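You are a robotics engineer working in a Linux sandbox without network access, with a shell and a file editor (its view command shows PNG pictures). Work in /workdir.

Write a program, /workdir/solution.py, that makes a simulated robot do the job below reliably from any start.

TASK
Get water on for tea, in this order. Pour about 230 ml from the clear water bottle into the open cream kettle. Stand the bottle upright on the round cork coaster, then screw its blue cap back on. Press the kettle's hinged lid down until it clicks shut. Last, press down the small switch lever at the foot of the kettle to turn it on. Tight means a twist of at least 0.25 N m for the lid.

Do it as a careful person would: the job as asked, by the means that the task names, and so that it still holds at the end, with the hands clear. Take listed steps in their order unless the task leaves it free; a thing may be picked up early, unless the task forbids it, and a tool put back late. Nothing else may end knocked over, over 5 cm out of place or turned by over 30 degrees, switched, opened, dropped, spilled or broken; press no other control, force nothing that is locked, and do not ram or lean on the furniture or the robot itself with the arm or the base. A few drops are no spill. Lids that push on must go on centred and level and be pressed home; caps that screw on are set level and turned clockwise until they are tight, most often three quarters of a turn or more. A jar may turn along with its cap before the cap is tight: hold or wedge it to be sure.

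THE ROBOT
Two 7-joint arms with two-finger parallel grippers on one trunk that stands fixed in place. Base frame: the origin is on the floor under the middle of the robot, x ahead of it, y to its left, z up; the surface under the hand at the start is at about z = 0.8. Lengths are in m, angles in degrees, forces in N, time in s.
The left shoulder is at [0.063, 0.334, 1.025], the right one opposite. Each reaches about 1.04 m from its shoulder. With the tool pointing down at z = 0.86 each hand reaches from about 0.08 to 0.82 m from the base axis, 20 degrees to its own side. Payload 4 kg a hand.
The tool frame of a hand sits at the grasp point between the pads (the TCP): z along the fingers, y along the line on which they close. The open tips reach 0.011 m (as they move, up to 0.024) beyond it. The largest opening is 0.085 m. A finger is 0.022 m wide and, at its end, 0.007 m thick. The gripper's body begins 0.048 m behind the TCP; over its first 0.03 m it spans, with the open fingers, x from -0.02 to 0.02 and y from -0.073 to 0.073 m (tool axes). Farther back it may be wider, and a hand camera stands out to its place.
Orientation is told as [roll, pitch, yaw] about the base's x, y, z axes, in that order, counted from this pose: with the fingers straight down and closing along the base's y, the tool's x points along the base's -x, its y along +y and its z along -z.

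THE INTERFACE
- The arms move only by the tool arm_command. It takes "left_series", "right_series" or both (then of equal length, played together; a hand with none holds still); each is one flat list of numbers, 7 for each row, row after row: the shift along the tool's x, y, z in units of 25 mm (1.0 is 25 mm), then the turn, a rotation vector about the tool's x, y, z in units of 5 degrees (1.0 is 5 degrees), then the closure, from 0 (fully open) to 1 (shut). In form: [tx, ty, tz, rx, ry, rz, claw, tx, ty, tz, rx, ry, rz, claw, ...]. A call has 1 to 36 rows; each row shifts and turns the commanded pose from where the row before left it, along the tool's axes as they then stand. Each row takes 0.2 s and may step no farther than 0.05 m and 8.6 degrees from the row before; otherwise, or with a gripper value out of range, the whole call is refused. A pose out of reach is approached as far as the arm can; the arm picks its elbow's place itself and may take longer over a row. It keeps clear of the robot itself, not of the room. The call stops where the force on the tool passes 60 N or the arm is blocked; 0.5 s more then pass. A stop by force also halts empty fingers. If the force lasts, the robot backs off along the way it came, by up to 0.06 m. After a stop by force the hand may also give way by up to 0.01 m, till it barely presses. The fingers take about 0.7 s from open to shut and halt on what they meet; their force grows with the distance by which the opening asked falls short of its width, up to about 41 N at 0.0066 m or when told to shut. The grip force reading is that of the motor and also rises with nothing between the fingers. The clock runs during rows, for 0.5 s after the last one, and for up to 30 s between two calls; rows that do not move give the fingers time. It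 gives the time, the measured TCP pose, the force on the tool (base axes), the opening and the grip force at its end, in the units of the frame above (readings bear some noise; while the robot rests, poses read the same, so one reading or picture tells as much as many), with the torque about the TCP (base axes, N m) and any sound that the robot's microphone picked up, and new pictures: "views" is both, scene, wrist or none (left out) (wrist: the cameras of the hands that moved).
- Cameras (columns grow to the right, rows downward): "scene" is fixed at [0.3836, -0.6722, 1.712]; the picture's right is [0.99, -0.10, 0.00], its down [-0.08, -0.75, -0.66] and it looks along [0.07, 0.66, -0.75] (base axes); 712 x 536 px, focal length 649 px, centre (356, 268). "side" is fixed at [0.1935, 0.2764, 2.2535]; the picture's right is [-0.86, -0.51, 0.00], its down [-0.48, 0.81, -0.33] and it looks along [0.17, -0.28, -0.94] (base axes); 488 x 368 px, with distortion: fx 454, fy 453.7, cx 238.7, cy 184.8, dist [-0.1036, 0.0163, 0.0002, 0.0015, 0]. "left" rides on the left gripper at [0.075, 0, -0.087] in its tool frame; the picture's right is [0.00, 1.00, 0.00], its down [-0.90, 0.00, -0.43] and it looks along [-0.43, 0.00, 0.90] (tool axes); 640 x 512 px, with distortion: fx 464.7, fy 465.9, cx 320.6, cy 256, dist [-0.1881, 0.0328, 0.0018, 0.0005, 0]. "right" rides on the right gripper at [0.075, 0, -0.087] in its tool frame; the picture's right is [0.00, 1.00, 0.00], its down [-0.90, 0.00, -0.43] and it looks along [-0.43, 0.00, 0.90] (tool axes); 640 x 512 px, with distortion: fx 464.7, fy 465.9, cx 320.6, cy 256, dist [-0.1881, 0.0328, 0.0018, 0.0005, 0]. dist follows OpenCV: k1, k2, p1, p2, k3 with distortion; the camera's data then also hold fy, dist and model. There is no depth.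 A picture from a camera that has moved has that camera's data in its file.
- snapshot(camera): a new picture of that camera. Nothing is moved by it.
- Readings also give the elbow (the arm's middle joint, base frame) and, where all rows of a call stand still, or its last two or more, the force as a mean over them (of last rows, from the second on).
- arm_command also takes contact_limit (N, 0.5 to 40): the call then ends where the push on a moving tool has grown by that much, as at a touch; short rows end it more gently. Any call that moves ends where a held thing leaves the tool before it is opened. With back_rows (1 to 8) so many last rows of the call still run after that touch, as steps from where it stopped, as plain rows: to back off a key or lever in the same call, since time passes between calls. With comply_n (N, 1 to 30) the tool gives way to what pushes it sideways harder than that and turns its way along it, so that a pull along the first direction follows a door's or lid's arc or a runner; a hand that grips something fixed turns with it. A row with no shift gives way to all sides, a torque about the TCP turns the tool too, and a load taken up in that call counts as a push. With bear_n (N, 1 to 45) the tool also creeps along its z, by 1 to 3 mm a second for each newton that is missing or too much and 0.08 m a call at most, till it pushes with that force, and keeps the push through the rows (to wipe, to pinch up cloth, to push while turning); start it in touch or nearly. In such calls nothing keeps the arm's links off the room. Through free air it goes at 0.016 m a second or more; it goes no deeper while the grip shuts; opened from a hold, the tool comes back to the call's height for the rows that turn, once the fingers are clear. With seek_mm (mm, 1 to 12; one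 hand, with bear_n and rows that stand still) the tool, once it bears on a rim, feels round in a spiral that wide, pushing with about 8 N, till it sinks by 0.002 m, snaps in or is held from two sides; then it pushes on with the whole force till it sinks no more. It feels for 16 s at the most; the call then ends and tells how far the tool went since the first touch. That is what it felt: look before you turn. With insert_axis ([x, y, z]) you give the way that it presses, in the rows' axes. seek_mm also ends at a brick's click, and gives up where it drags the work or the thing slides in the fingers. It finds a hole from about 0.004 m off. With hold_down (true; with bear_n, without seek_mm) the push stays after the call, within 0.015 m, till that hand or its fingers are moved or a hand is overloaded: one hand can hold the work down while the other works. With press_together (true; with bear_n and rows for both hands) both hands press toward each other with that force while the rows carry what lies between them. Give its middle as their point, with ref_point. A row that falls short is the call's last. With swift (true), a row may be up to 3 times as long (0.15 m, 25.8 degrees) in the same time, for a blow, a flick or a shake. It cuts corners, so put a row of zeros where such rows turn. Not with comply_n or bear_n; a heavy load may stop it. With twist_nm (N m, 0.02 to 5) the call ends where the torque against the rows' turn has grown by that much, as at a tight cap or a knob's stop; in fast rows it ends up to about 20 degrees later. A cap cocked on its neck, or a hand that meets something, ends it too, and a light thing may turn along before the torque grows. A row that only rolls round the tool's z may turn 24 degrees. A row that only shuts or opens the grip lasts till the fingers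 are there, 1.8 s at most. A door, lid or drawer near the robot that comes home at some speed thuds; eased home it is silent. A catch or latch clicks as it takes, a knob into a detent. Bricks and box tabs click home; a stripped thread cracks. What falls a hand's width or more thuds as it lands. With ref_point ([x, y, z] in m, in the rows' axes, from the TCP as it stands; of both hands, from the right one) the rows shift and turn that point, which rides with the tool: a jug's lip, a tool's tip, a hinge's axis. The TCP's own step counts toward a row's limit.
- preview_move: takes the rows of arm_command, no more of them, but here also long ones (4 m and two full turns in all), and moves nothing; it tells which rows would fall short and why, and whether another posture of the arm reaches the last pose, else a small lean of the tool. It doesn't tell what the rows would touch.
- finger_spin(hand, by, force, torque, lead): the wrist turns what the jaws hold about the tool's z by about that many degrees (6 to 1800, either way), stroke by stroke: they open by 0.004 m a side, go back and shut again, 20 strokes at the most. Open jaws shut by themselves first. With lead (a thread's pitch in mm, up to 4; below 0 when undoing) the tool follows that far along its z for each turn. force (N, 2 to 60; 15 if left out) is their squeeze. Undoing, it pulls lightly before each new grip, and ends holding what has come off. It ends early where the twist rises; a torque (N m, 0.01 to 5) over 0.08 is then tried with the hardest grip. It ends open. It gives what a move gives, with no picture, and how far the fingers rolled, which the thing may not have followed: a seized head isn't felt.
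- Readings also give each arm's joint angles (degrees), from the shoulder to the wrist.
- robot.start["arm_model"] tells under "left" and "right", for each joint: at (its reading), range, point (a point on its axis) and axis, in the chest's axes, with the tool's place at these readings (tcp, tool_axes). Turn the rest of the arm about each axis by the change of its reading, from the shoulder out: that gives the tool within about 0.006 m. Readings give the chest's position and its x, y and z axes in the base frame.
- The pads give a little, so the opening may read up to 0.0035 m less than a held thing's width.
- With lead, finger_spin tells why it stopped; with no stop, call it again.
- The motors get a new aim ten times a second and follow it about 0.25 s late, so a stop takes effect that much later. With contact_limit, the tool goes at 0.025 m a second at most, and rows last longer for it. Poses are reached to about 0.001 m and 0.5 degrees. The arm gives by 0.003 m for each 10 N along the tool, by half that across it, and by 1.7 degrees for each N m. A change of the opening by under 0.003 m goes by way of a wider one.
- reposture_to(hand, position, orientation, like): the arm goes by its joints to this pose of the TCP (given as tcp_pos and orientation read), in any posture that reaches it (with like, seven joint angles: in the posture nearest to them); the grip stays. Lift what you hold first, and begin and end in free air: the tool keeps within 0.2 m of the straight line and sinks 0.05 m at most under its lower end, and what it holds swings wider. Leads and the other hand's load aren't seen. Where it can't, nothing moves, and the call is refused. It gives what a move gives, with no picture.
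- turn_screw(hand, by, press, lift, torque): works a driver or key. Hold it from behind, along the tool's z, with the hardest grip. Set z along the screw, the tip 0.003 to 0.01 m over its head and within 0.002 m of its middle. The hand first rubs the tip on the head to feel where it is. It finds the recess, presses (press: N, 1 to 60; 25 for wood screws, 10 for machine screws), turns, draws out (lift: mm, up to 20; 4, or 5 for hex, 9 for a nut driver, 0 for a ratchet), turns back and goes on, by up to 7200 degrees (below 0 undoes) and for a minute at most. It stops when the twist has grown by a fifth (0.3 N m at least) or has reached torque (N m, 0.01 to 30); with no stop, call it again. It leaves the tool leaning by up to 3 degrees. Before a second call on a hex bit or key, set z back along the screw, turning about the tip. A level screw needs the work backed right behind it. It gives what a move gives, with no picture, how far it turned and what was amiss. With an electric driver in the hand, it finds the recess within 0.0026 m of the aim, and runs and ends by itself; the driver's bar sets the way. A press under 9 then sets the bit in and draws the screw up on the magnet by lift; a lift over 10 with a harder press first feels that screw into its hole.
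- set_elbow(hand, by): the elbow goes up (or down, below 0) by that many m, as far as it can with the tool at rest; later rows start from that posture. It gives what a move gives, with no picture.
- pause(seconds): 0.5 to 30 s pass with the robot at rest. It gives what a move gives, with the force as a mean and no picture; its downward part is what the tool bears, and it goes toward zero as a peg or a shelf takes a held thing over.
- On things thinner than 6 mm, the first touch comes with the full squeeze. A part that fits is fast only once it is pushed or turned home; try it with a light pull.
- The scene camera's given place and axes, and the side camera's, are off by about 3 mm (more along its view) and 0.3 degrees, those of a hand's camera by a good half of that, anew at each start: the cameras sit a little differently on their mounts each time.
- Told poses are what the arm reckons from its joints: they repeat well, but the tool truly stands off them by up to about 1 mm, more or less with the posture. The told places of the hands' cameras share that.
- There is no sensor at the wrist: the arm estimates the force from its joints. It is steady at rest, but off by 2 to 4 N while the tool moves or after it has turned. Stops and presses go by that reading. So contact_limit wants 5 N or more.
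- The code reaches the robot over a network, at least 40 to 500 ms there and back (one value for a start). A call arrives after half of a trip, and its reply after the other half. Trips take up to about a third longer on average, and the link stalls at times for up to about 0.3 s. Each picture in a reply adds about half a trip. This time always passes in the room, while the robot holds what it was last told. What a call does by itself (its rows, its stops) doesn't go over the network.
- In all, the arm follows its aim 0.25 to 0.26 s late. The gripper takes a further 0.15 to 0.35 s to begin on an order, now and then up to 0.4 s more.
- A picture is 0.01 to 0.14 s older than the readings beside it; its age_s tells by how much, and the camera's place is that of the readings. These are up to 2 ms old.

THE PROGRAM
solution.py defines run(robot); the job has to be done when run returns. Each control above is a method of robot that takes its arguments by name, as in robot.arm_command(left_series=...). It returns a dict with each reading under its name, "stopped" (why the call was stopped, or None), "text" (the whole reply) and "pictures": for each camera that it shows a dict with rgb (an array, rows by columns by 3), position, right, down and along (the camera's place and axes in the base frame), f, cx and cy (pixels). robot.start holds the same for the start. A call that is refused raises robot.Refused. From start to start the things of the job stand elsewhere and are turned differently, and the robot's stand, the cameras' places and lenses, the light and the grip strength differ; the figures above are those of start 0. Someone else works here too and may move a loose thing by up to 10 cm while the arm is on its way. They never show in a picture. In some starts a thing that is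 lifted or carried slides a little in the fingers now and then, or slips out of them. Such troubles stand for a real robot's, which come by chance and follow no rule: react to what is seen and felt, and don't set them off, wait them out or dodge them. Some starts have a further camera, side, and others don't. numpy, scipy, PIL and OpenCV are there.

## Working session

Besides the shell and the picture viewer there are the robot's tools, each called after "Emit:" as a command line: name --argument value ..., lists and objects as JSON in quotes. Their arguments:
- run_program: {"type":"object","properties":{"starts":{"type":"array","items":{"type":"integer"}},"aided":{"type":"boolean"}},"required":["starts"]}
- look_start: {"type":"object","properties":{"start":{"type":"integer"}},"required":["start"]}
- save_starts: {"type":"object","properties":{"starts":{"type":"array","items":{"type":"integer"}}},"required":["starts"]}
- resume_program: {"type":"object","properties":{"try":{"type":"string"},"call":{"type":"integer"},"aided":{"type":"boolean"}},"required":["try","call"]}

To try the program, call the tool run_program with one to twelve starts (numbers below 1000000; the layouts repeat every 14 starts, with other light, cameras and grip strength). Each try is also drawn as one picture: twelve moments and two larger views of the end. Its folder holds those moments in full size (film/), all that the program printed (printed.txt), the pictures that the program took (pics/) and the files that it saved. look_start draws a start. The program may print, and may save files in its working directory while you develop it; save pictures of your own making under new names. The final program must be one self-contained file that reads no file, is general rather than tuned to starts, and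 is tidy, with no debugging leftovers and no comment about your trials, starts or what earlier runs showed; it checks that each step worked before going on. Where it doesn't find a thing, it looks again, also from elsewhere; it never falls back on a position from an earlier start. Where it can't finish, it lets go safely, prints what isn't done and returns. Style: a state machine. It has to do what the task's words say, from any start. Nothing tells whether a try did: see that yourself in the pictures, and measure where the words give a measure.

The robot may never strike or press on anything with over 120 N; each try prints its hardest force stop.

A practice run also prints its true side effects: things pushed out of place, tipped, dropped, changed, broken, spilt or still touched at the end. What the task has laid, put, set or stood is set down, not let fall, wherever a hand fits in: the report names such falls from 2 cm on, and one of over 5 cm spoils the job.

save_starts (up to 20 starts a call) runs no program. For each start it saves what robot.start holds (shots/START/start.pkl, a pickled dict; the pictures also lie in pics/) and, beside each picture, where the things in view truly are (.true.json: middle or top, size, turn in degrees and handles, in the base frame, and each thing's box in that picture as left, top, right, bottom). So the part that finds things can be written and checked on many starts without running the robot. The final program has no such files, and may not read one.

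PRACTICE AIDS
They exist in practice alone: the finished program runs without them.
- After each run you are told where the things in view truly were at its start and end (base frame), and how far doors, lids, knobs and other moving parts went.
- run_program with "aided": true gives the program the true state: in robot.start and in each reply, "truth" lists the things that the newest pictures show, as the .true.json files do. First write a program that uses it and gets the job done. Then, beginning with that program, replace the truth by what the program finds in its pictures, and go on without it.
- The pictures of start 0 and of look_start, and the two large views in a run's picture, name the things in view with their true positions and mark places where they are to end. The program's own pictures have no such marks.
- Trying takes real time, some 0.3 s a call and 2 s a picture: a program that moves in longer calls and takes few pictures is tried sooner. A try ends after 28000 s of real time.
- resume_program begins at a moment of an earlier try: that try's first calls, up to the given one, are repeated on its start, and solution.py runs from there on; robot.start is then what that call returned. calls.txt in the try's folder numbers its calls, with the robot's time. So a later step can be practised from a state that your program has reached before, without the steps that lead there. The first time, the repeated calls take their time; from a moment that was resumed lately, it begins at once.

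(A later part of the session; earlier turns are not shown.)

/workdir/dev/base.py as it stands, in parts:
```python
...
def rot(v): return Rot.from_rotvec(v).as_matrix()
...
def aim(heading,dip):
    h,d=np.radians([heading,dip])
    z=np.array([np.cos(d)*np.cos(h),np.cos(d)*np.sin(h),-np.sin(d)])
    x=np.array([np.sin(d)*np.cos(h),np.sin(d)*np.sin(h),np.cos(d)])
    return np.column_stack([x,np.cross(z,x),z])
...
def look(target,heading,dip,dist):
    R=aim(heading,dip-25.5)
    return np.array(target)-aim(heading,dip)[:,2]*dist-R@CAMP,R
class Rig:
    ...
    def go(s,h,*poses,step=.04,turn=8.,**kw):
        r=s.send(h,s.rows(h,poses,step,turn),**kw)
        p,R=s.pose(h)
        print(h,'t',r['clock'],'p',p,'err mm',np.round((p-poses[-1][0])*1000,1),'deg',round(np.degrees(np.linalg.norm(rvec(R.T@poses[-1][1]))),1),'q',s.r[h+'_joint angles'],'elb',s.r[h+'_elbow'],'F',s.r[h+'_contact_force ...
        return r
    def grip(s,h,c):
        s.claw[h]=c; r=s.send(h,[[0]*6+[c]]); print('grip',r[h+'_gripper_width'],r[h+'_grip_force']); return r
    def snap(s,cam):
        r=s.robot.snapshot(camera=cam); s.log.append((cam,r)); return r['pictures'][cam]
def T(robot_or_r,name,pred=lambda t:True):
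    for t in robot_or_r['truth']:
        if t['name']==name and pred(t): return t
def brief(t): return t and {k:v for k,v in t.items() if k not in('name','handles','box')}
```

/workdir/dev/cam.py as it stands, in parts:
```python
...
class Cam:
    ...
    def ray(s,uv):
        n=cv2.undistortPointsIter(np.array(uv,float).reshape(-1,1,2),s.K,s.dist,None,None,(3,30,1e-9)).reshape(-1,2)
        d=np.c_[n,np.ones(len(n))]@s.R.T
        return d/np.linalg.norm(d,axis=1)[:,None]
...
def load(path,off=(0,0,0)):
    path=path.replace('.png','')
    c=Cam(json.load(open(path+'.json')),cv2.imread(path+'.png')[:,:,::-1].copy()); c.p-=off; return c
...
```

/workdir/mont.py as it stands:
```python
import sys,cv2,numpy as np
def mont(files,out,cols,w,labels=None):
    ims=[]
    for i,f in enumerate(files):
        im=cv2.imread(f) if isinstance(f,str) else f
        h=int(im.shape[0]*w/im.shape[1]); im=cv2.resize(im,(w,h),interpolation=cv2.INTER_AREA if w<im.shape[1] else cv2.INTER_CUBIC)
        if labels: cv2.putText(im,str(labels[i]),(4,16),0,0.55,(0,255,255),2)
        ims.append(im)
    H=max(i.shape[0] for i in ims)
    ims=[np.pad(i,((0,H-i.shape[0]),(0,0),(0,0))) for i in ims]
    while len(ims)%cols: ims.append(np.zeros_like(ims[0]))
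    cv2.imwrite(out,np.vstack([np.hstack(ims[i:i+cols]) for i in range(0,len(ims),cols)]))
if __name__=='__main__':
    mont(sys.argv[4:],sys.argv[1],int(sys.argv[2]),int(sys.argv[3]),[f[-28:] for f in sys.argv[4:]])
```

View /workdir/v/a.png

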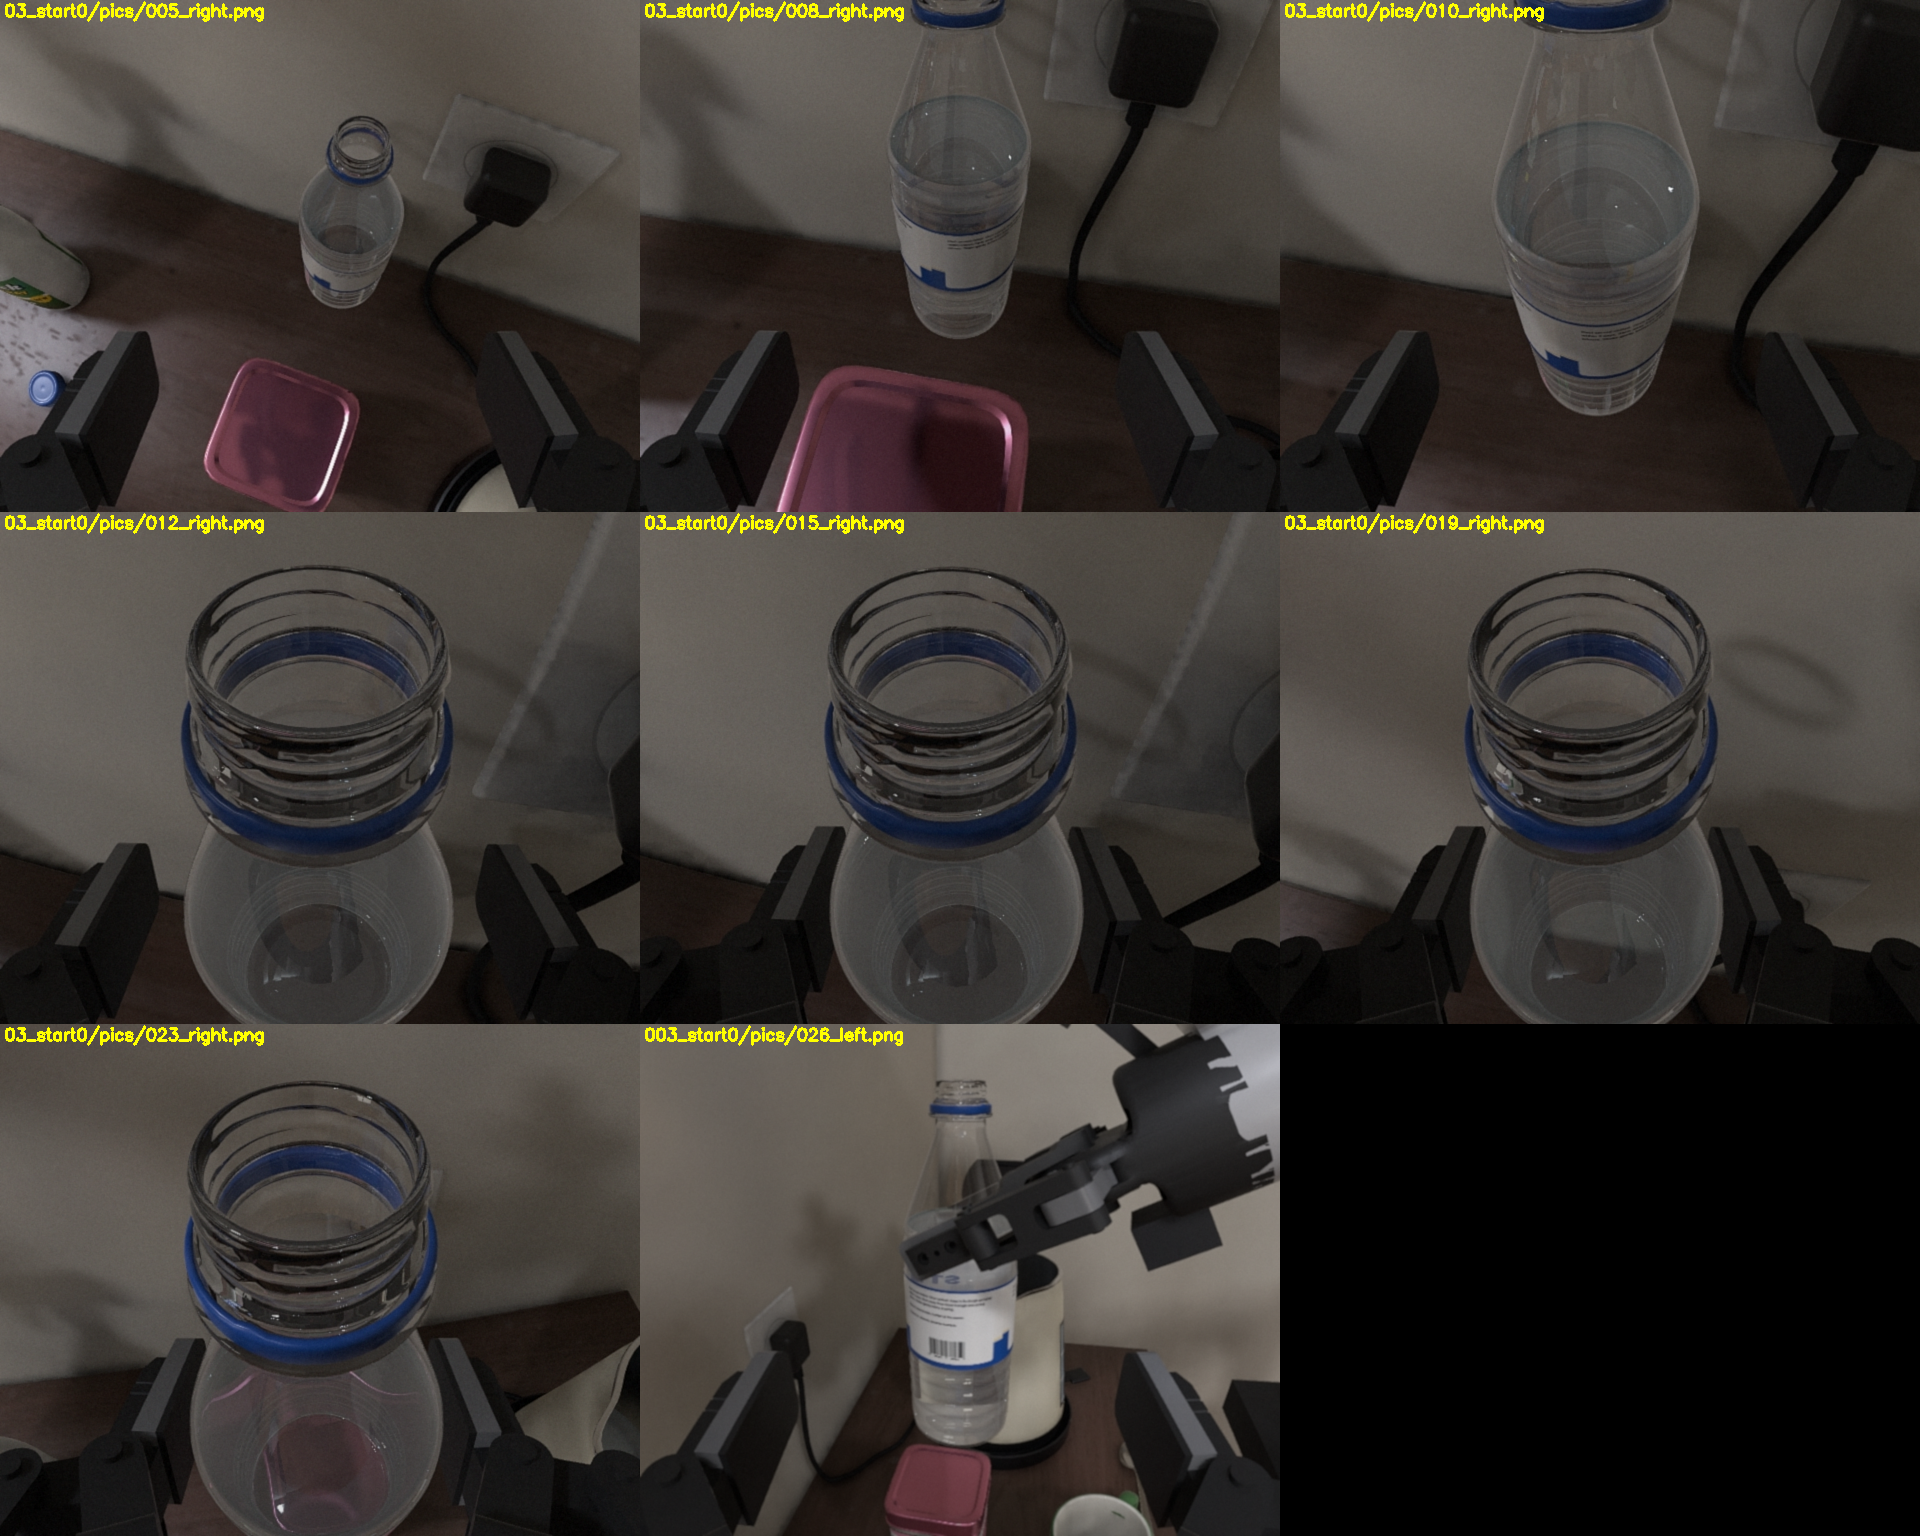

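```bash
cd /workdir; cat > dev/e3.py <<'E'
def run(robot):
    g=Rig(robot); g.claw['right']=1
    print(robot.start.keys())
    g.r.update(robot.pause(seconds=.5))
    k=np.array([.55,-.25,1.012])
    psi=-25; spin=-15
    ax=aim(psi,0)[:,2]; fw=aim(psi-90,0)[:,2]
    def P(t):
        Tt=rot(np.radians(t)*ax); z=np.interp(t,[0,45,70,86],[1.21,1.15,1.10,1.085]); back=np.interp(t,[0,45,65],[.17,.06,.02])
        m=np.array([*(k-fw*back)[:2],z])
        return m-Tt@[0,0,.078],Tt@aim(psi+spin,30)
    g.go('left',([.45,.25,1.25],aim(-80,30)))
    g.go('right',P(0),step=.02,turn=4)
    g.go('right',P(20),P(45),step=.02,turn=4)
    g.go('right',P(55),P(65),step=.02,turn=3)
    g.go('left',look([.58,-.19,1.05],-65,30,.34))
    for t in (65,70,74,78,82,85):
        r=g.go('right',P(t),step=.02,turn=1)
        g.snap('left'); g.snap('right')
        r=robot.pause(seconds=4); print(t,r['right_contact_force'],r['right_wrist_torque'], [l for l in r['text'].split('\n') if not l.startswith(('left','right','chest'))])
        r=robot.snapshot(camera='scene'); print(brief(T(r,'water bottle')),brief(T(r,'kettle')))
    g.snap('left'); g.snap('right')
    g.go('right',P(65),step=.02,turn=3); g.snap('left'); g.snap('right')
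    g.go('left',([.45,.25,1.25],aim(-80,30)))
    g.go('right',P(45),P(20),P(0),step=.02,turn=4); g.snap('right')
    g.go('left',look(P(0)[0]-[0,0,.03],-80,25,.3)); g.snap('left')
E
cat dev/base.py dev/e3.py > solution.py
```

```text
(no output)
```

Emit:
resume_program --try "003_start0" --call 22 --aided true

```text
start 0: the program ran to its end; ended at 112 s after 46 calls; force stops 0; side effects: water is still touched; picture: runs/004_start0/film.png
truly, at the start (base frame, m): water bottle middle [0.716, -0.034, 0.906], turned 76.0 degrees; kettle middle [0.55, -0.284, 0.914], turned -90.0 degrees; coaster top [0.428, 0.259, 0.806], turned 88.0 degrees; kettle lid middle [0.55, -0.305, 1.072], turned to 82.0 degrees (shut 0.0, open 82.0); kettle switch middle [0.453, -0.308, 0.838], turned to 0.0 degrees (shut 0.0, open 14.0); lid middle [0.58, -0.04, 0.907], turned -90.0 degrees; mug middle [0.44, -0.04, 0.847], turned -120.0 degrees; tumbler middle [0.43, 0.1, 0.846], turned -90.0 degrees; teaspoon middle [0.385, -0.15, 0.807], turned -85.0 degrees; tea tin middle [0.58, -0.04, 0.856], turned -90.0 degrees; spray bottle middle [0.62, 0.23, 0.935], turned -90.0 degrees
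truly, at the end (base frame, m): water bottle middle [0.623, -0.097, 1.102], turned 26.0 degrees; kettle middle [0.55, -0.284, 0.914], turned -90.0 degrees; coaster top [0.428, 0.259, 0.806], turned 88.0 degrees; kettle lid middle [0.55, -0.305, 1.072], turned to 81.8 degrees (shut 0.0, open 82.0); kettle switch middle [0.453, -0.308, 0.838], turned to 0.0 degrees (shut 0.0, open 14.0); kettle base plug middle [0.745, -0.11, 0.98], turned -90.0 degrees; lid middle [0.58, -0.04, 0.907], turned -90.0 degrees; tea tin middle [0.58, -0.04, 0.856], turned -90.0 degrees; spray bottle middle [0.62, 0.23, 0.935], turned -90.0 degrees; kettle base cord middle [0.702, -0.145, 0.838]; mug middle [0.44, -0.04, 0.847], turned -120.0 degrees; tumbler middle [0.43, 0.1, 0.846], turned -90.0 degrees; lid middle [0.53, 0.17, 0.806], turned -90.0 degrees; kettle base middle [0.55, -0.252, 0.811], turned -90.0 degrees; teaspoon middle [0.385, -0.15, 0.807], turned -85.0 degrees; sponge middle [0.63, 0.335, 0.816]
truly, parts that move: kettle lid turns from 0 (shut) to 82 (open) degrees: 82 at the start, 81.8 to 82 on the way, 81.8 at the end; kettle switch turns from 0 (shut) to 14 (open) degrees: 0 at the start, 0 to 0 on the way, 0 at the end
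] err mm [ 0.3  0.1 -0.2] deg 0.2 q [87.9, 25.1, 72.9, 130.9, -10.6, -24.1, -101.0] elb [0.077, -0.1461, 1.4031] F [3.1, 3.6, -3.6]
74 [4.0, 3.5, -2.2] [-0.66, 0.58, -0.63] ['clock: 74.0']
{'centre': [0.603, -0.139, 1.066], 'size': [0.064, 0.064, 0.213], 'yaw': -6.0, 'tilt': 74, 'foot_top_z': [0.993, 1.139]} {'centre': [0.55, -0.284, 0.914], 'size': [0.219, 0.156, 0.196], 'yaw': -90.0, 'tilt': 0, 'foot_top_z': [0.816, 1.012]}
right t 76.3 p [ 0.5905 -0.1638  1.0772] err mm [-0.2 -1.1  0.9] deg 0.1 q [85.4, 24.4, 70.0, 132.6, -10.7, -29.0, -103.7] elb [0.084, -0.152, 1.4053] F [4.0, 2.5, -3.8]
78 [3.4, 3.0, -4.7] [-0.54, 0.24, -0.48] ['clock: 82.0']
{'centre': [0.603, -0.138, 1.07], 'size': [0.064, 0.064, 0.213], 'yaw': -10.0, 'tilt': 78, 'foot_top_z': [1.004, 1.137]} {'centre': [0.55, -0.284, 0.914], 'size': [0.219, 0.156, 0.196], 'yaw': -90.0, 'tilt': 0, 'foot_top_z': [0.816, 1.012]}
right t 84.0 p [ 0.5913 -0.1607  1.0775] err mm [ 0.2  1.2 -0.4] deg 0.2 q [83.4, 25.3, 68.2, 133.9, -8.7, -33.5, -109.5] elb [0.091, -0.147, 1.403] F [3.6, 3.0, -3.4]
82 [3.6, 3.0, -3.8] [-0.46, 0.23, -0.49] ['clock: 89.7']
{'centre': [0.604, -0.135, 1.073], 'size': [0.064, 0.064, 0.213], 'yaw': -15.0, 'tilt': 82, 'foot_top_z': [1.014, 1.133]} {'centre': [0.55, -0.284, 0.914], 'size': [0.219, 0.156, 0.196], 'yaw': -90.0, 'tilt': 0, 'foot_top_z': [0.816, 1.012]}
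right t 91.6 p [ 0.5905 -0.1609  1.079 ] err mm [-0.8  0.6 -0.1] deg 0.4 q [82.5, 25.5, 67.0, 134.7, -9.6, -36.0, -111.3] elb [0.0941, -0.147, 1.402] F [3.6, 3.6, -3.6]
85 [3.9, 3.2, -3.7] [-0.35, 0.18, -0.53] ['clock: 97.4']
{'centre': [0.604, -0.135, 1.076], 'size': [0.064, 0.064, 0.213], 'yaw': -19.0, 'tilt': 84, 'foot_top_z': [1.021, 1.131]} {'centre': [0.55, -0.284, 0.914], 'size': [0.219, 0.156, 0.196], 'yaw': -90.0, 'tilt': 0, 'foot_top_z': [0.816, 1.012]}
right t 101.1 p [ 0.5884 -0.1686  1.0776] err mm [ 0.1 -0.8  0.6] deg 0.4 q [93.5, 27.2, 80.4, 127.3, -9.3, -13.7, -96.2] elb [0.0588, -0.1321, 1.3959] F [3.1, 3.4, -0.9]
left t 104.3 p [0.4503 0.251  1.2494] err mm [ 0.3  1.  -0.6] deg 0.2 q [-7.8, 10.6, 25.8, 86.6, -60.8, 106.8, 107.7] elb [0.1391, 0.3469, 1.4381] F [2.9, -6.7, -4.8]
right t 108.7 p [ 0.6223 -0.0958  1.1307] err mm [ 0.5  0.1 -1.3] deg 0.3 q [82.1, 49.9, 75.0, 72.7, 6.7, 60.3, -70.5] elb [0.115, -0.008, 1.291] F [0.9, 1.8, -1.7]
left t 111.2 p [0.5895 0.0849 1.155 ] err mm [-0.4 -0.6  0.5] deg 0.5 q [1.1, 36.6, 12.9, 96.3, -96.2, 95.4, 131.9] elb [0.312, 0.3311, 1.3619] F [3.1, -7.7, -2.4]
```

```bash
cd /workdir; P=runs/004_start0/pics; ls $P/*.png | xargs -n1 basename | tr '\n' ' '; L=($(ls $P/*_left.png)); R=($(ls $P/*_right.png)); n=${#L[@]}; m=${#R[@]}; python3 mont.py v/a.png 3 640 ${L[@]:$((n-8)):8} ${R[$((m-3))]}; head -12 runs/004_start0/printed.txt | cut -c1-200
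```

```text
028_scene.png 038_left.png 039_right.png 042_scene.png 044_left.png 045_right.png 048_scene.png 050_left.png 051_right.png 054_scene.png 056_left.png 057_right.png 060_scene.png 062_left.png 063_right.png 066_scene.png 068_left.png 069_right.png 072_scene.png 073_left.png 074_right.png 076_left.png 077_right.png 081_right.png 084_left.png dict_keys(['stopped', 'text', 'clock', 'left_tcp_pos', 'left_orientation', 'left_contact_force', 'left_wrist_torque', 'left_gripper_width', 'left_grip_force', 'left_joint angles', 'left_elbow', 'right
left t 40.5 p [0.4496 0.2509 1.2496] err mm [-0.4  0.9 -0.4] deg 0.5 q [-7.1, 10.5, 26.5, 86.7, -60.7, 106.8, 107.3] elb [0.1379, 0.3458, 1.4379] F [2.0, -7.1, -4.9]
right t 42.9 p [ 0.6221 -0.0962  1.1309] err mm [ 0.3 -0.3 -1.1] deg 0.1 q [82.3, 49.5, 74.4, 73.2, 7.9, 59.8, -71.2] elb [0.1139, -0.01, 1.293] F [0.1, 2.3, -2.1]
right t 46.2 p [ 0.5986 -0.1466  1.0957] err mm [-0.1 -1.   0.9] deg 0.5 q [96.3, 35.7, 85.7, 111.1, -3.6, 14.0, -91.1] elb [0.0443, -0.0798, 1.3629] F [2.6, 3.9, -3.3]
right t 48.7 p [ 0.5886 -0.1668  1.0767] err mm [ 0.3  1.  -0.3] deg 0.4 q [93.5, 27.2, 80.3, 126.9, -9.0, -13.0, -95.9] elb [0.058, -0.1321, 1.3959] F [3.3, 1.9, -3.2]
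left t 50.9 p [0.4892 0.0041 1.1379] err mm [-0.5  0.5 -0.5] deg 0.3 q [17.0, 17.8, 10.4, 129.0, -116.5, 71.3, 148.9] elb [0.1861, 0.2971, 1.4249] F [1.0, -7.1, -3.2]
right t 51.9 p [ 0.5884 -0.1674  1.0771] err mm [0.1 0.4 0.1] deg 0.1 q [93.8, 27.6, 80.6, 127.0, -9.6, -13.1, -96.1] elb [0.0582, -0.1288, 1.3948] F [2.6, 3.8, -3.7]
65 [3.4, 3.9, -3.7] [-0.64, 0.47, -0.69] ['clock: 57.7']
{'centre': [0.6, -0.144, 1.064], 'size': [0.064, 0.064, 0.213], 'yaw': 2.0, 'tilt': 65, 'foot_top_z': [0.978, 1.15]} {'centre': [0.55, -0.284, 0.914], 'size': [0.219, 0.156, 0.196], 'yaw': -90.0, 'til
right t 60.1 p [ 0.5896 -0.1663  1.0729] err mm [ 0.2 -0.9 -0.4] deg 0.2 q [90.2, 26.2, 76.0, 129.3, -10.4, -19.4, -98.8] elb [0.069, -0.1379, 1.3991] F [4.5, 3.9, -3.0]
70 [3.9, 3.8, -3.2] [-0.59, 0.53, -0.69] ['clock: 65.8']
{'centre': [0.602, -0.142, 1.063], 'size': [0.064, 0.064, 0.213], 'yaw': -2.0, 'tilt': 70, 'foot_top_z': [0.984, 1.142]} {'centre': [0.55, -0.284, 0.914], 'size': [0.219, 0.156, 0.196], 'yaw': -90.0, 
```

View /workdir/v/a.png

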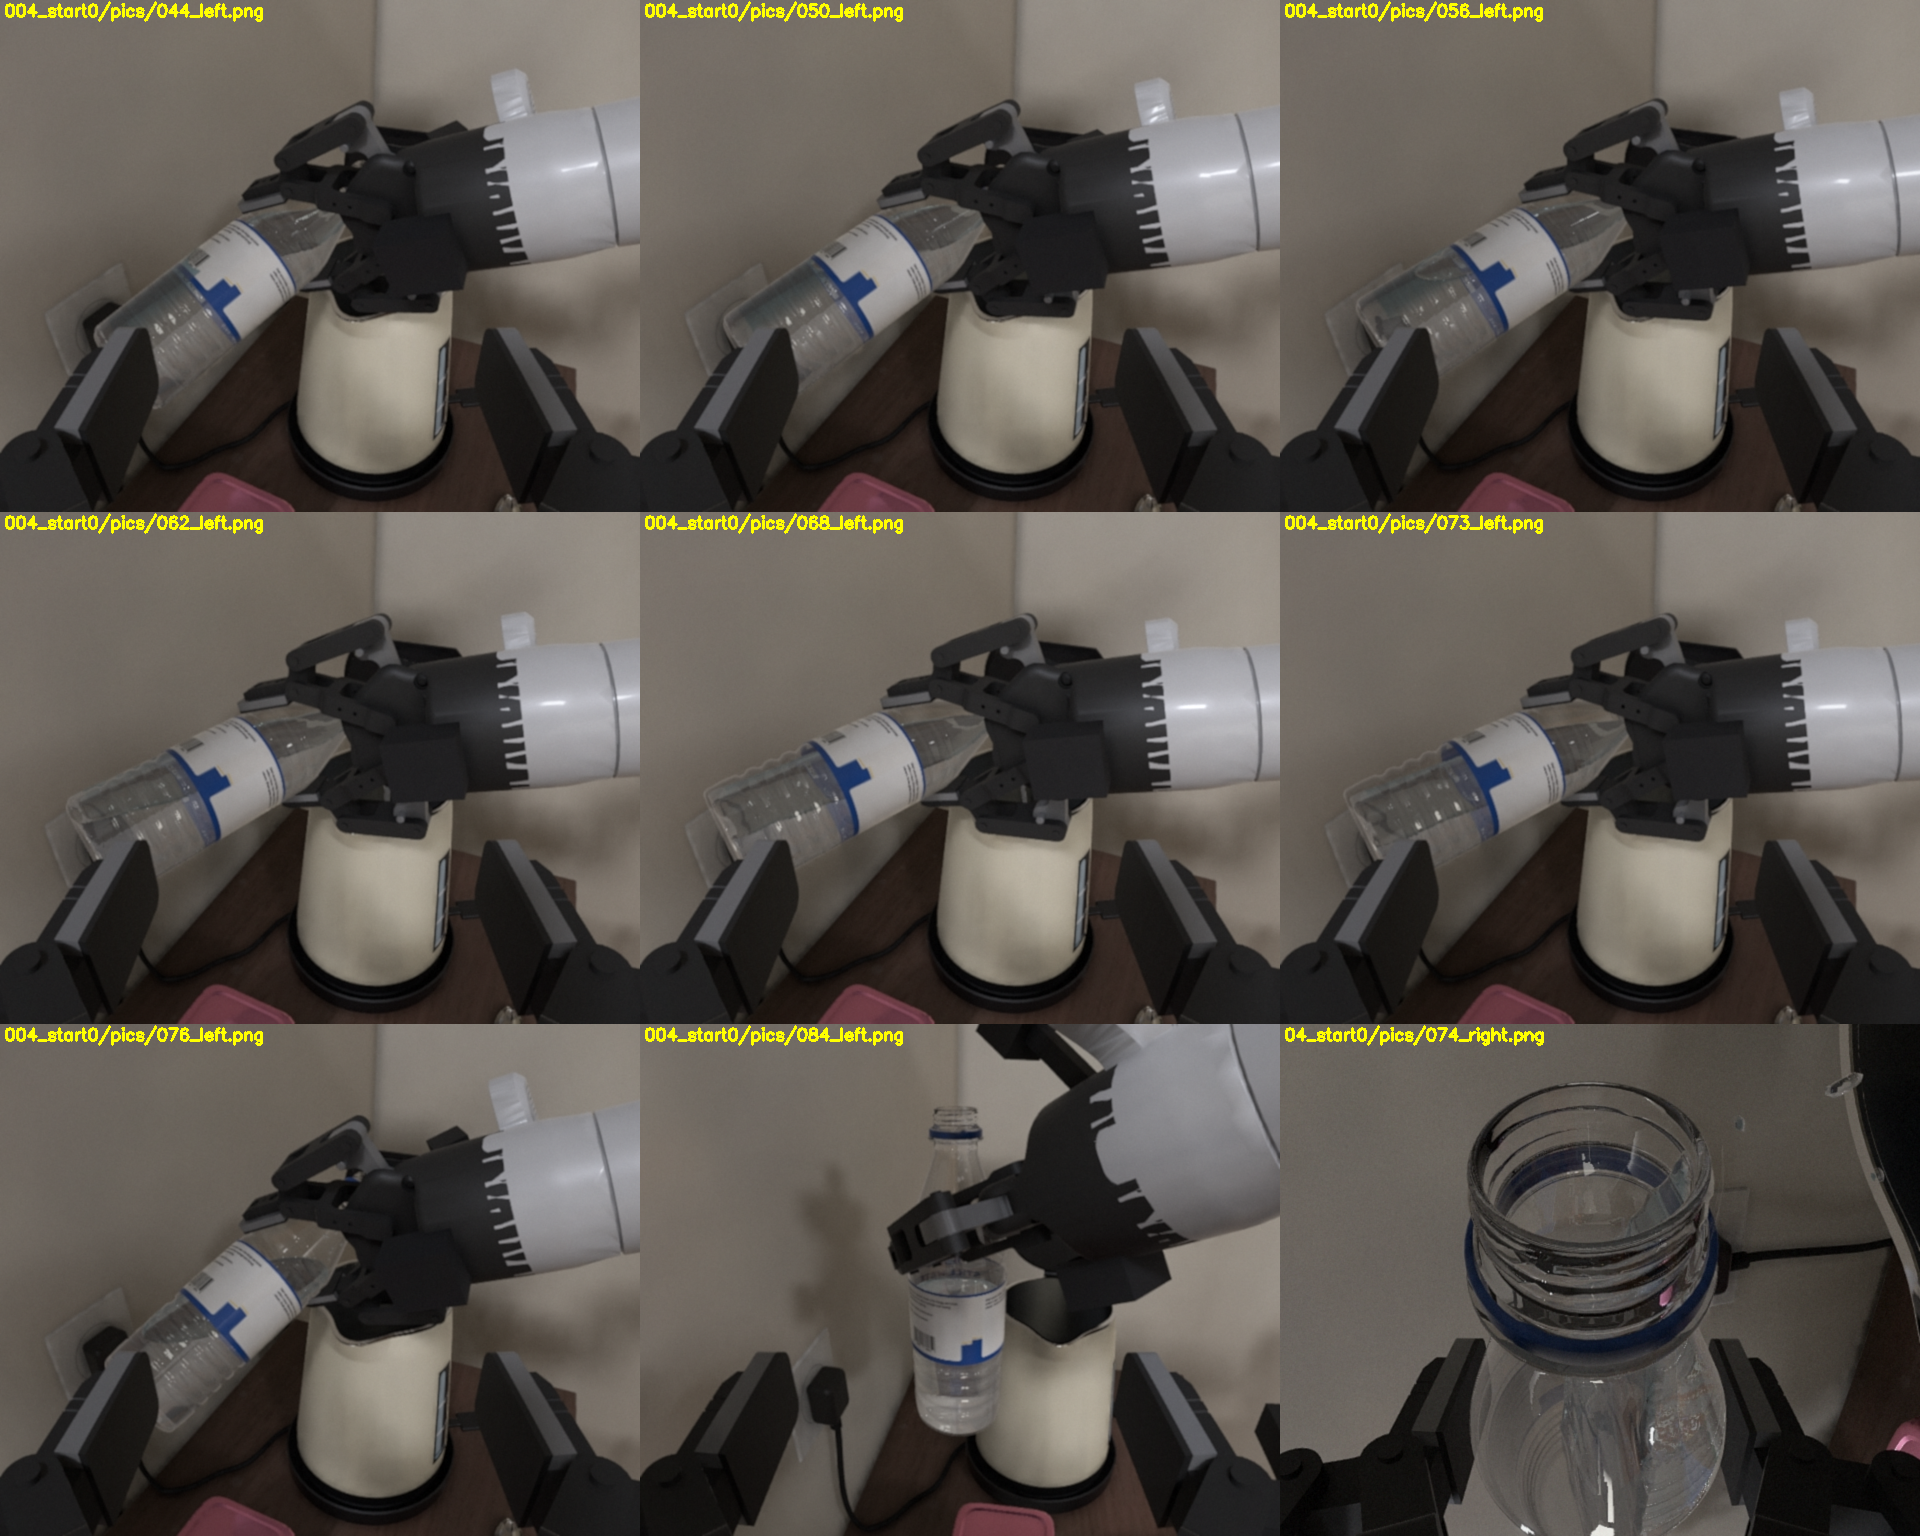

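```bash
cd /workdir; python3 -c "
import cv2
from mont import mont
import numpy as np
def st(im): 
    im=im.astype(float); lo,hi=np.percentile(im,(1,99.5)); return np.clip((im-lo)/(hi-lo)*255,0,255).astype('uint8')
a=cv2.imread('runs/003_start0/pics/026_left.png')[40:440,230:410]
b=cv2.imread('runs/004_start0/pics/084_left.png')[60:430,240:400]
c=cv2.imread('runs/003_start0/pics/008_right.png')[0:350,240:400]
d=cv2.imread('runs/004_start0/pics/081_right.png')[300:512,160:460]
e=cv2.imread('runs/004_start0/pics/076_left.png')[180:440,80:380]
mont([st(a),st(b),st(c)],'v/a.png',3,480)
mont([st(d),st(e)],'v/b.png',2,750)
"
```

```text
(no output)
```

View /workdir/v/a.png

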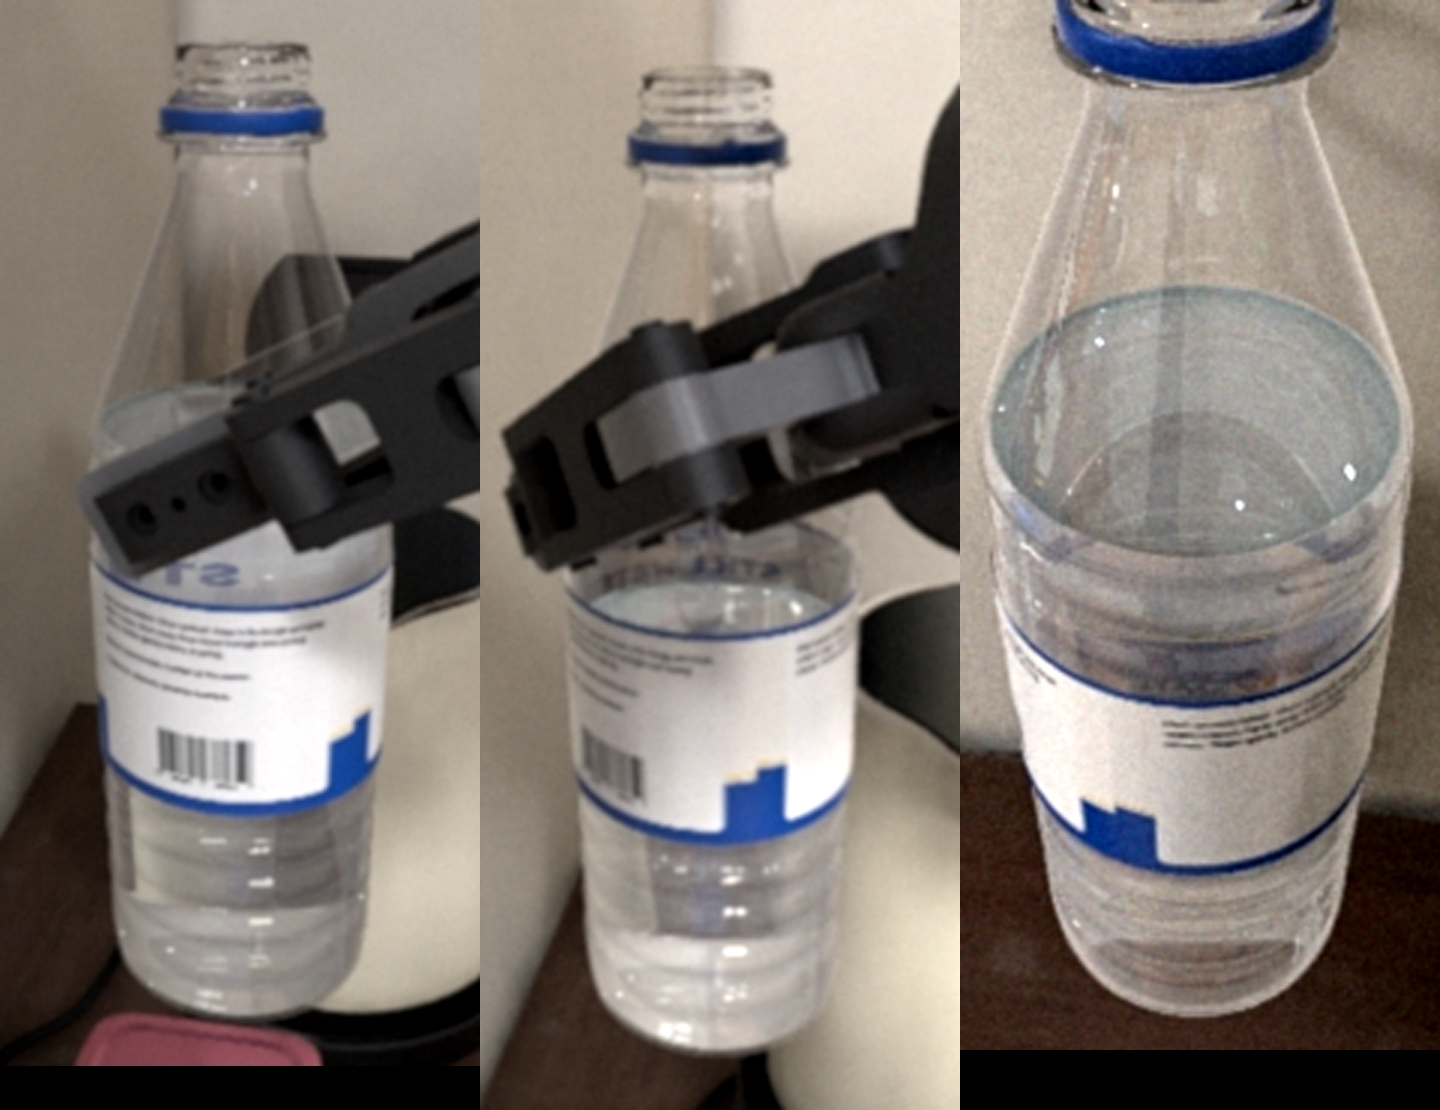

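View /workdir/v/b.png

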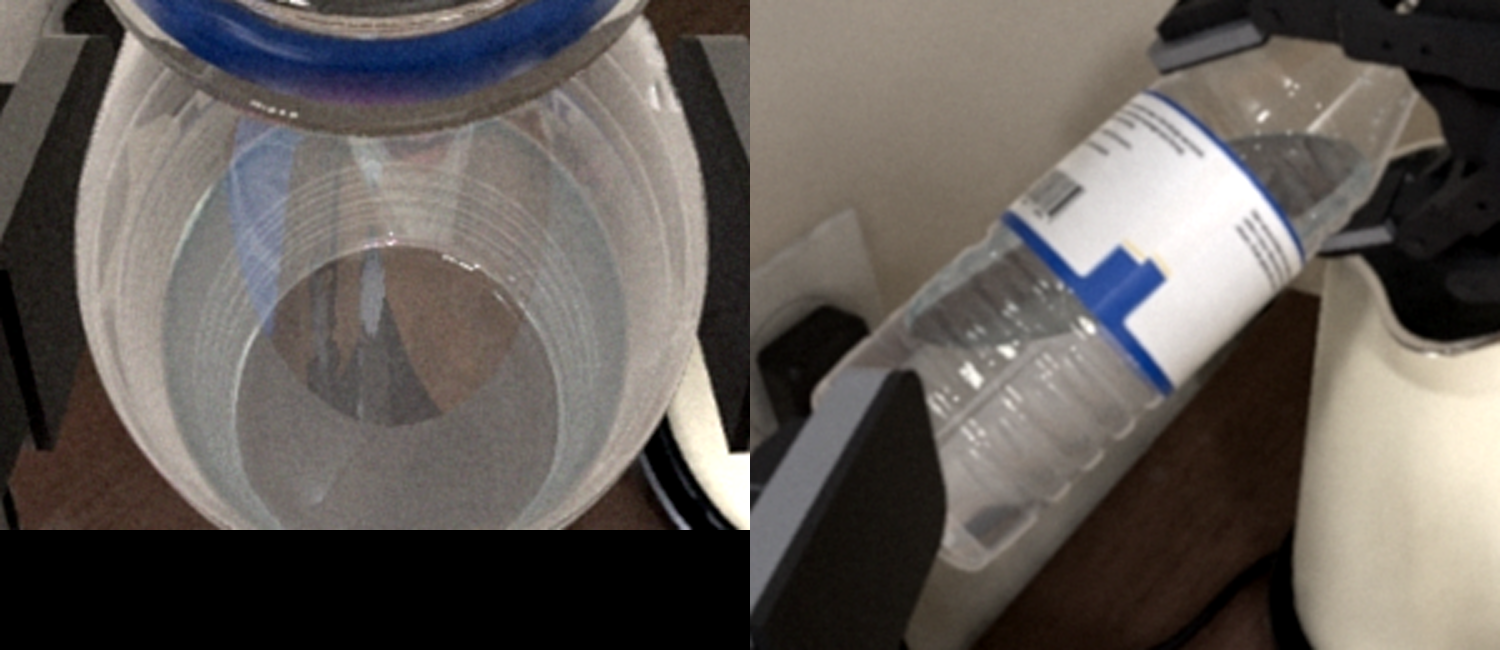

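```bash
cd /workdir/dev; python3 -c "
from cam import *
np.set_printoptions(suppress=True,precision=4)
def sil(c,base,uv):
    d=c.ray(uv); o=c.p-base
    t=-(d[:,:2]@o[:2])/(d[:,:2]**2).sum(1); P=o+d*t[:,None]
    return np.c_[P[:,2],np.hypot(P[:,0],P[:,1])]
def onc(c,base,uv,r,far=False):
    d=c.ray(uv)[0]; o=c.p-base; a=d[:2]@d[:2]; b=d[:2]@o[:2]; cc=o[:2]@o[:2]-r*r
    t=(-b+(1 if far else -1)*np.sqrt(b*b-a*cc))/a; return round((o+d*t)[2],4)
c=load('../runs/003_start0/pics/008_right'); base=np.array([.716,-.034,.8])
f=lambda x,y:(240+(x-960)/3-.33,y/3-.33)
L=[(1089,92),(1063,170),(1030,270),(1000,360),(986,420),(985,460),(998,560),(1008,660),(1038,830)]
R=[(1306,92),(1330,170),(1365,270),(1398,360),(1411,420),(1412,460),(1402,560),(1392,660),(1355,830)]
print((sil(c,base,[f(*p) for p in L])+sil(c,base,[f(*p) for p in R]))/2)
print('ring',sil(c,base,[f(1055,15),f(1336,15)]), onc(c,base,f(1196,50),.0158),onc(c,base,f(1196,82),.0158))
print('water',sil(c,base,[f(992,420),f(1400,420)]),[(r,onc(c,base,f(1196,556),r),onc(c,base,f(1196,287),r,True)) for r in (.029,.03,.031)])
print('label',onc(c,base,f(1200,701),.032),onc(c,base,f(1198,874),.032),'foot',onc(c,base,f(1196,1017),.029))
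c=load('../runs/003_start0/pics/026_left'); base=np.array([.561,-.03,.9955]); k=480/180
f=lambda x,y:(230+x/k-.31,40+y/k-.31)
print(sil(c,base,[f(178,50),f(310,50),f(161,108),f(324,108),f(161,132),f(324,132),f(176,160),f(308,160),f(150,260),f(120,350),f(97,425),f(90,560),f(395,565),f(112,900),f(368,900)]))
print('label',onc(c,base,f(243,604),.032),onc(c,base,f(243,813),.032))
c=load('../runs/004_start0/pics/084_left'); base=np.array([.623,-.097,.9955]); f=lambda x,y:(240+(x-480)/3-.33,60+y/3-.33)
print('after',onc(c,base,f(712,584),.031,True))
c=load('../runs/004_start0/pics/081_right'); f=lambda x,y:(160+x/2.5-.3,300+y/2.5-.3)
print('after',sil(c,base,[f(163,330),f(628,330)]),onc(c,base,f(395,112),.031,True))
"
```

```text
[[0.1899 0.013 ]
 [0.1796 0.0166]
 [0.1656 0.0221]
 [0.1521 0.0277]
 [0.1423 0.0307]
 [0.135  0.0317]
 [0.1142 0.0324]
 [0.09   0.0335]
 [0.0356 0.0328]]
ring [[0.2002 0.0166]
 [0.2    0.0157]] 0.2026 0.1988
water [[0.1422 0.0301]
 [0.1416 0.0289]] [(0.029, np.float64(0.1383), np.float64(0.1396)), (0.03, np.float64(0.1394), np.float64(0.1389)), (0.031, np.float64(0.1404), np.float64(0.1382))]
label 0.1107 0.0609 foot -0.0053
[[0.2139 0.0129]
 [0.2139 0.0119]
 [0.2032 0.0163]
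 [0.2031 0.0147]
 [0.1986 0.0164]
 [0.1986 0.0147]
 [0.1933 0.0136]
 [0.1932 0.0118]
 [0.174  0.0191]
 [0.1561 0.0256]
 [0.1407 0.0308]
 [0.1108 0.0337]
 [0.1095 0.0321]
 [0.0187 0.0336]
 [0.0182 0.0305]]
label 0.1139 0.0651
after 0.0945
after [[0.1532 0.0262]
 [0.1434 0.024 ]] 0.0839
```

```bash
cd /workdir; tail -2 runs/004_start0/calls.txt; cat > dev/e4.py <<'E'
def extra(r): return [l for l in r['text'].split('\n') if not l.startswith(('left_','right_','chest'))]
def run(robot):
    g=Rig(robot); g.claw['right']=1
    g.r.update(robot.pause(seconds=.5))
    c=np.array([.53,.17,.8]); co=np.array([.428,.259,.806])
    g.go('left',([.45,.25,1.25],aim(-80,60)),([.45,.2,1.2],aim(-110,90)),([.48,.17,1.15],aim(-172,90)))
    g.grip('left',.42)
    g.go('left',(c+[0,0,.12],aim(-172,90))); g.snap('left')
    g.go('left',(c+[0,0,.05],aim(-172,90)),step=.02); g.snap('left')
    g.go('left',(c+[0,0,.026],aim(-172,90)),step=.005,contact_limit=10); g.snap('left')
    g.grip('left',1); g.snap('left')
    g.go('left',(c+[-.02,0,.15],aim(-172,90)),step=.02); g.snap('left')
    g.go('left',([.42,.25,1.2],aim(-150,90)),([.42,.5,1.2],aim(-90,90)),([.42,.5,1.2],aim(0,90)),([.42,.5,1.2],aim(50,90))); g.snap('left')
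    g.go('right',([.55,0,1.13],aim(10,30)),([.44,.2,1.13],aim(50,30)),(co+[0,0,.2],aim(50,30)),step=.02,turn=4)
    g.go('right',(co+[0,0,.145],aim(50,30)),step=.01)
    r=g.go('right',(co+[0,0,.125],aim(50,30)),step=.002,contact_limit=6); print(extra(r))
    print(brief(T(robot.snapshot(camera='scene'),'water bottle')))
    g.grip('right',0); g.snap('right')
    g.go('right',(co+[0,0,.128]-.005*aim(50,0)[:,2],aim(50,18)),step=.01,turn=3); g.snap('right')
    g.grip('right',1); g.snap('right')
    print(brief(T(robot.snapshot(camera='scene'),'water bottle')))
    g.go('left',([.43,.3,1.15],aim(50,90)),(co+[0,0,.29],aim(50,90))); g.snap('left')
    g.go('left',(co+[0,0,.245],aim(50,90)),step=.01); g.snap('left'); g.snap('right')
    r=robot.snapshot(camera='scene'); print(brief(T(r,'water bottle')),brief(T(r,'lid',lambda t:t['size'][0]<.04)))
E
cat dev/base.py dev/e4.py > solution.py
```

```text
67 111.2 s arm_command
68 111.5 s snapshot
```

Emit:
resume_program --try "004_start0" --call 68 --aided true

```text
start 0: the program ran to its end; ended at 163 s after 34 calls; force stops 0; side effects: water is still touched; picture: runs/005_start0/film.png
truly, at the start (base frame, m): water bottle middle [0.716, -0.034, 0.906], turned 76.0 degrees; kettle middle [0.55, -0.284, 0.914], turned -90.0 degrees; coaster top [0.428, 0.259, 0.806], turned 88.0 degrees; kettle lid middle [0.55, -0.305, 1.072], turned to 82.0 degrees (shut 0.0, open 82.0); kettle switch middle [0.453, -0.308, 0.838], turned to 0.0 degrees (shut 0.0, open 14.0); lid middle [0.58, -0.04, 0.907], turned -90.0 degrees; mug middle [0.44, -0.04, 0.847], turned -120.0 degrees; tumbler middle [0.43, 0.1, 0.846], turned -90.0 degrees; teaspoon middle [0.385, -0.15, 0.807], turned -85.0 degrees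; tea tin middle [0.58, -0.04, 0.856], turned -90.0 degrees; spray bottle middle [0.62, 0.23, 0.935], turned -90.0 degrees
truly, at the end (base frame, m): water bottle middle [0.429, 0.261, 0.913], turned 119.0 degrees; kettle middle [0.55, -0.284, 0.914], turned -90.0 degrees; coaster top [0.428, 0.259, 0.806], turned 89.0 degrees; kettle lid middle [0.55, -0.305, 1.072], turned to 81.8 degrees (shut 0.0, open 82.0); kettle switch middle [0.453, -0.308, 0.838], turned to 0.0 degrees (shut 0.0, open 14.0); coaster middle [0.428, 0.259, 0.803], turned 89.0 degrees; lid middle [0.53, 0.17, 0.806], turned -90.0 degrees; tumbler middle [0.43, 0.1, 0.846], turned -90.0 degrees; spray bottle middle [0.62, 0.23, 0.935], turned -90.0 degrees; sponge middle [0.63, 0.335, 0.816]; mug middle [0.44, -0.04, 0.847], turned -120.0 degrees; top sideboard drawer middle [0.47, 0.15, 0.631], slid to 0.0 (shut 0.0, open 0.308); dish cloth middle [0.521, 0.539, 0.801], its own corners [[0.36, 0.692, 0.801], [0.368, 0.389, 0.802], [0.672, 0.392, 0.801], [0.664, 0.694, 0.803]], 100% lying open; lid middle [0.58, -0.04, 0.907], turned -90.0 degrees; tea tin middle [0.58, -0.04, 0.856], turned -90.0 degrees; teaspoon middle [0.385, -0.15, 0.807], turned -85.0 degrees
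truly, parts that move: kettle lid turns from 0 (shut) to 82 (open) degrees: 82 at the start, 81.8 to 82 on the way, 81.8 at the end; kettle switch turns from 0 (shut) to 14 (open) degrees: 0 at the start, 0 to 0 on the way, 0 at the end; spray bottle trigger turns from 0 (shut) to 20 (open) degrees: -0 at the start, -0 to -0 on the way, -0 at the end; top sideboard drawer slides from 0 (shut) to 308 (open) mm: 0 at the start, 0 to 0 on the way, 0 at the end
5.6, 104.0, 96.0] elb [0.154, 0.2841, 1.4319] F [1.7, -1.2, -5.1]
left t 125.1 p [0.4506 0.2028 1.2003] err mm [-79.4  32.8 374.3] deg 62.8 q [29.2, 14.2, 17.9, 62.1, -5.6, 104.0, 96.0] elb [0.154, 0.2841, 1.4319] F [-0.1, 0.2, 0.2]
grip 0.0 30.1
left t 128.7 p [0.4508 0.2027 1.2004] err mm [-59.2  32.7 250.4] deg 62.8 q [29.2, 14.2, 17.9, 62.0, -5.6, 104.0, 96.0] elb [0.1539, 0.2842, 1.4318] F [0.4, 0.0, -0.2]
left t 136.6 p [0.4209 0.5004 1.1995] err mm [ 0.9  0.4 -0.5] deg 0.5 q [14.0, 17.5, 61.0, 64.8, -16.0, 106.2, -8.3] elb [0.19, 0.3061, 1.424] F [1.7, -4.1, -4.2]
right t 144.3 p [0.4256 0.2584 1.0057] err mm [-2.4 -0.6 -0.3] deg 0.5 q [87.9, 33.6, 36.6, 107.3, 16.9, -16.2, -35.9] elb [0.0749, -0.0942, 1.3729] F [2.8, 1.7, -1.2]
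right t 146.3 p [0.4287 0.2581 0.9516] err mm [ 0.7 -0.9  0.6] deg 0.1 q [87.8, 40.6, 37.3, 109.5, 12.6, -23.7, -35.4] elb [0.0769, -0.054, 1.3421] F [3.6, 3.7, -1.7]
STOPPED stopped in row 9 (right hand): the force on the tool changed by as much as was asked; the commanded pose now lies on the row's line, as far along as the tool got
right t 148.9 p [0.4287 0.2592 0.9427] err mm [ 0.7  0.2 11.7] deg 0.1 q [87.6, 41.8, 37.1, 109.6, 11.8, -24.9, -35.2] elb [0.0779, -0.0471, 1.336] F [-2.4, -0.3, -1.1]
['clock: 148.9', "right joints allow a turn about the tool's z of: [340.0, -40.0]", "stopped in row 9 (right hand): the force on the tool changed by as much as was asked; the commanded pose now lies on the row's line, as far along as the tool got"]
{'centre': [0.429, 0.26, 0.913], 'size': [0.064, 0.064, 0.213], 'yaw': 118.0, 'tilt': 0, 'foot_top_z': [0.806, 1.019]}
grip 0.0853 0.1
right t 153.1 p [0.4239 0.2554 0.9339] err mm [-0.9  0.2 -0.1] deg 0.2 q [92.3, 51.1, 42.0, 117.0, -1.3, -47.5, -32.8] elb [0.054, -0.0001, 1.2858] F [-0.8, 0.3, -0.3]
grip 0.0596 40.4
{'centre': [0.43, 0.261, 0.912], 'size': [0.064, 0.064, 0.213], 'yaw': 119.0, 'tilt': 0, 'foot_top_z': [0.806, 1.019]}
left t 158.9 p [0.4274 0.2587 1.0957] err mm [-0.6 -0.3 -0.3] deg 0.3 q [53.6, 10.8, 52.8, 89.2, -8.6, 84.5, -50.2] elb [0.1161, 0.267, 1.4371] F [0.5, -3.1, -5.8]
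left t 161.2 p [0.4289 0.2595 1.0514] err mm [0.9 0.5 0.4] deg 0.4 q [52.6, 12.0, 52.0, 96.2, -9.8, 76.3, -49.2] elb [0.123, 0.2609, 1.435] F [1.5, -2.7, -3.4]
{'centre': [0.429, 0.261, 0.913], 'size': [0.064, 0.064, 0.213], 'yaw': 119.0, 'tilt': 0, 'foot_top_z': [0.806, 1.019]} {'centre': [0.53, 0.17, 0.806], 'size': [0.032, 0.032, 0.013], 'yaw': -90.0, 'tilt': 0, 'foot_top_z': [0.8, 0.813]}
```

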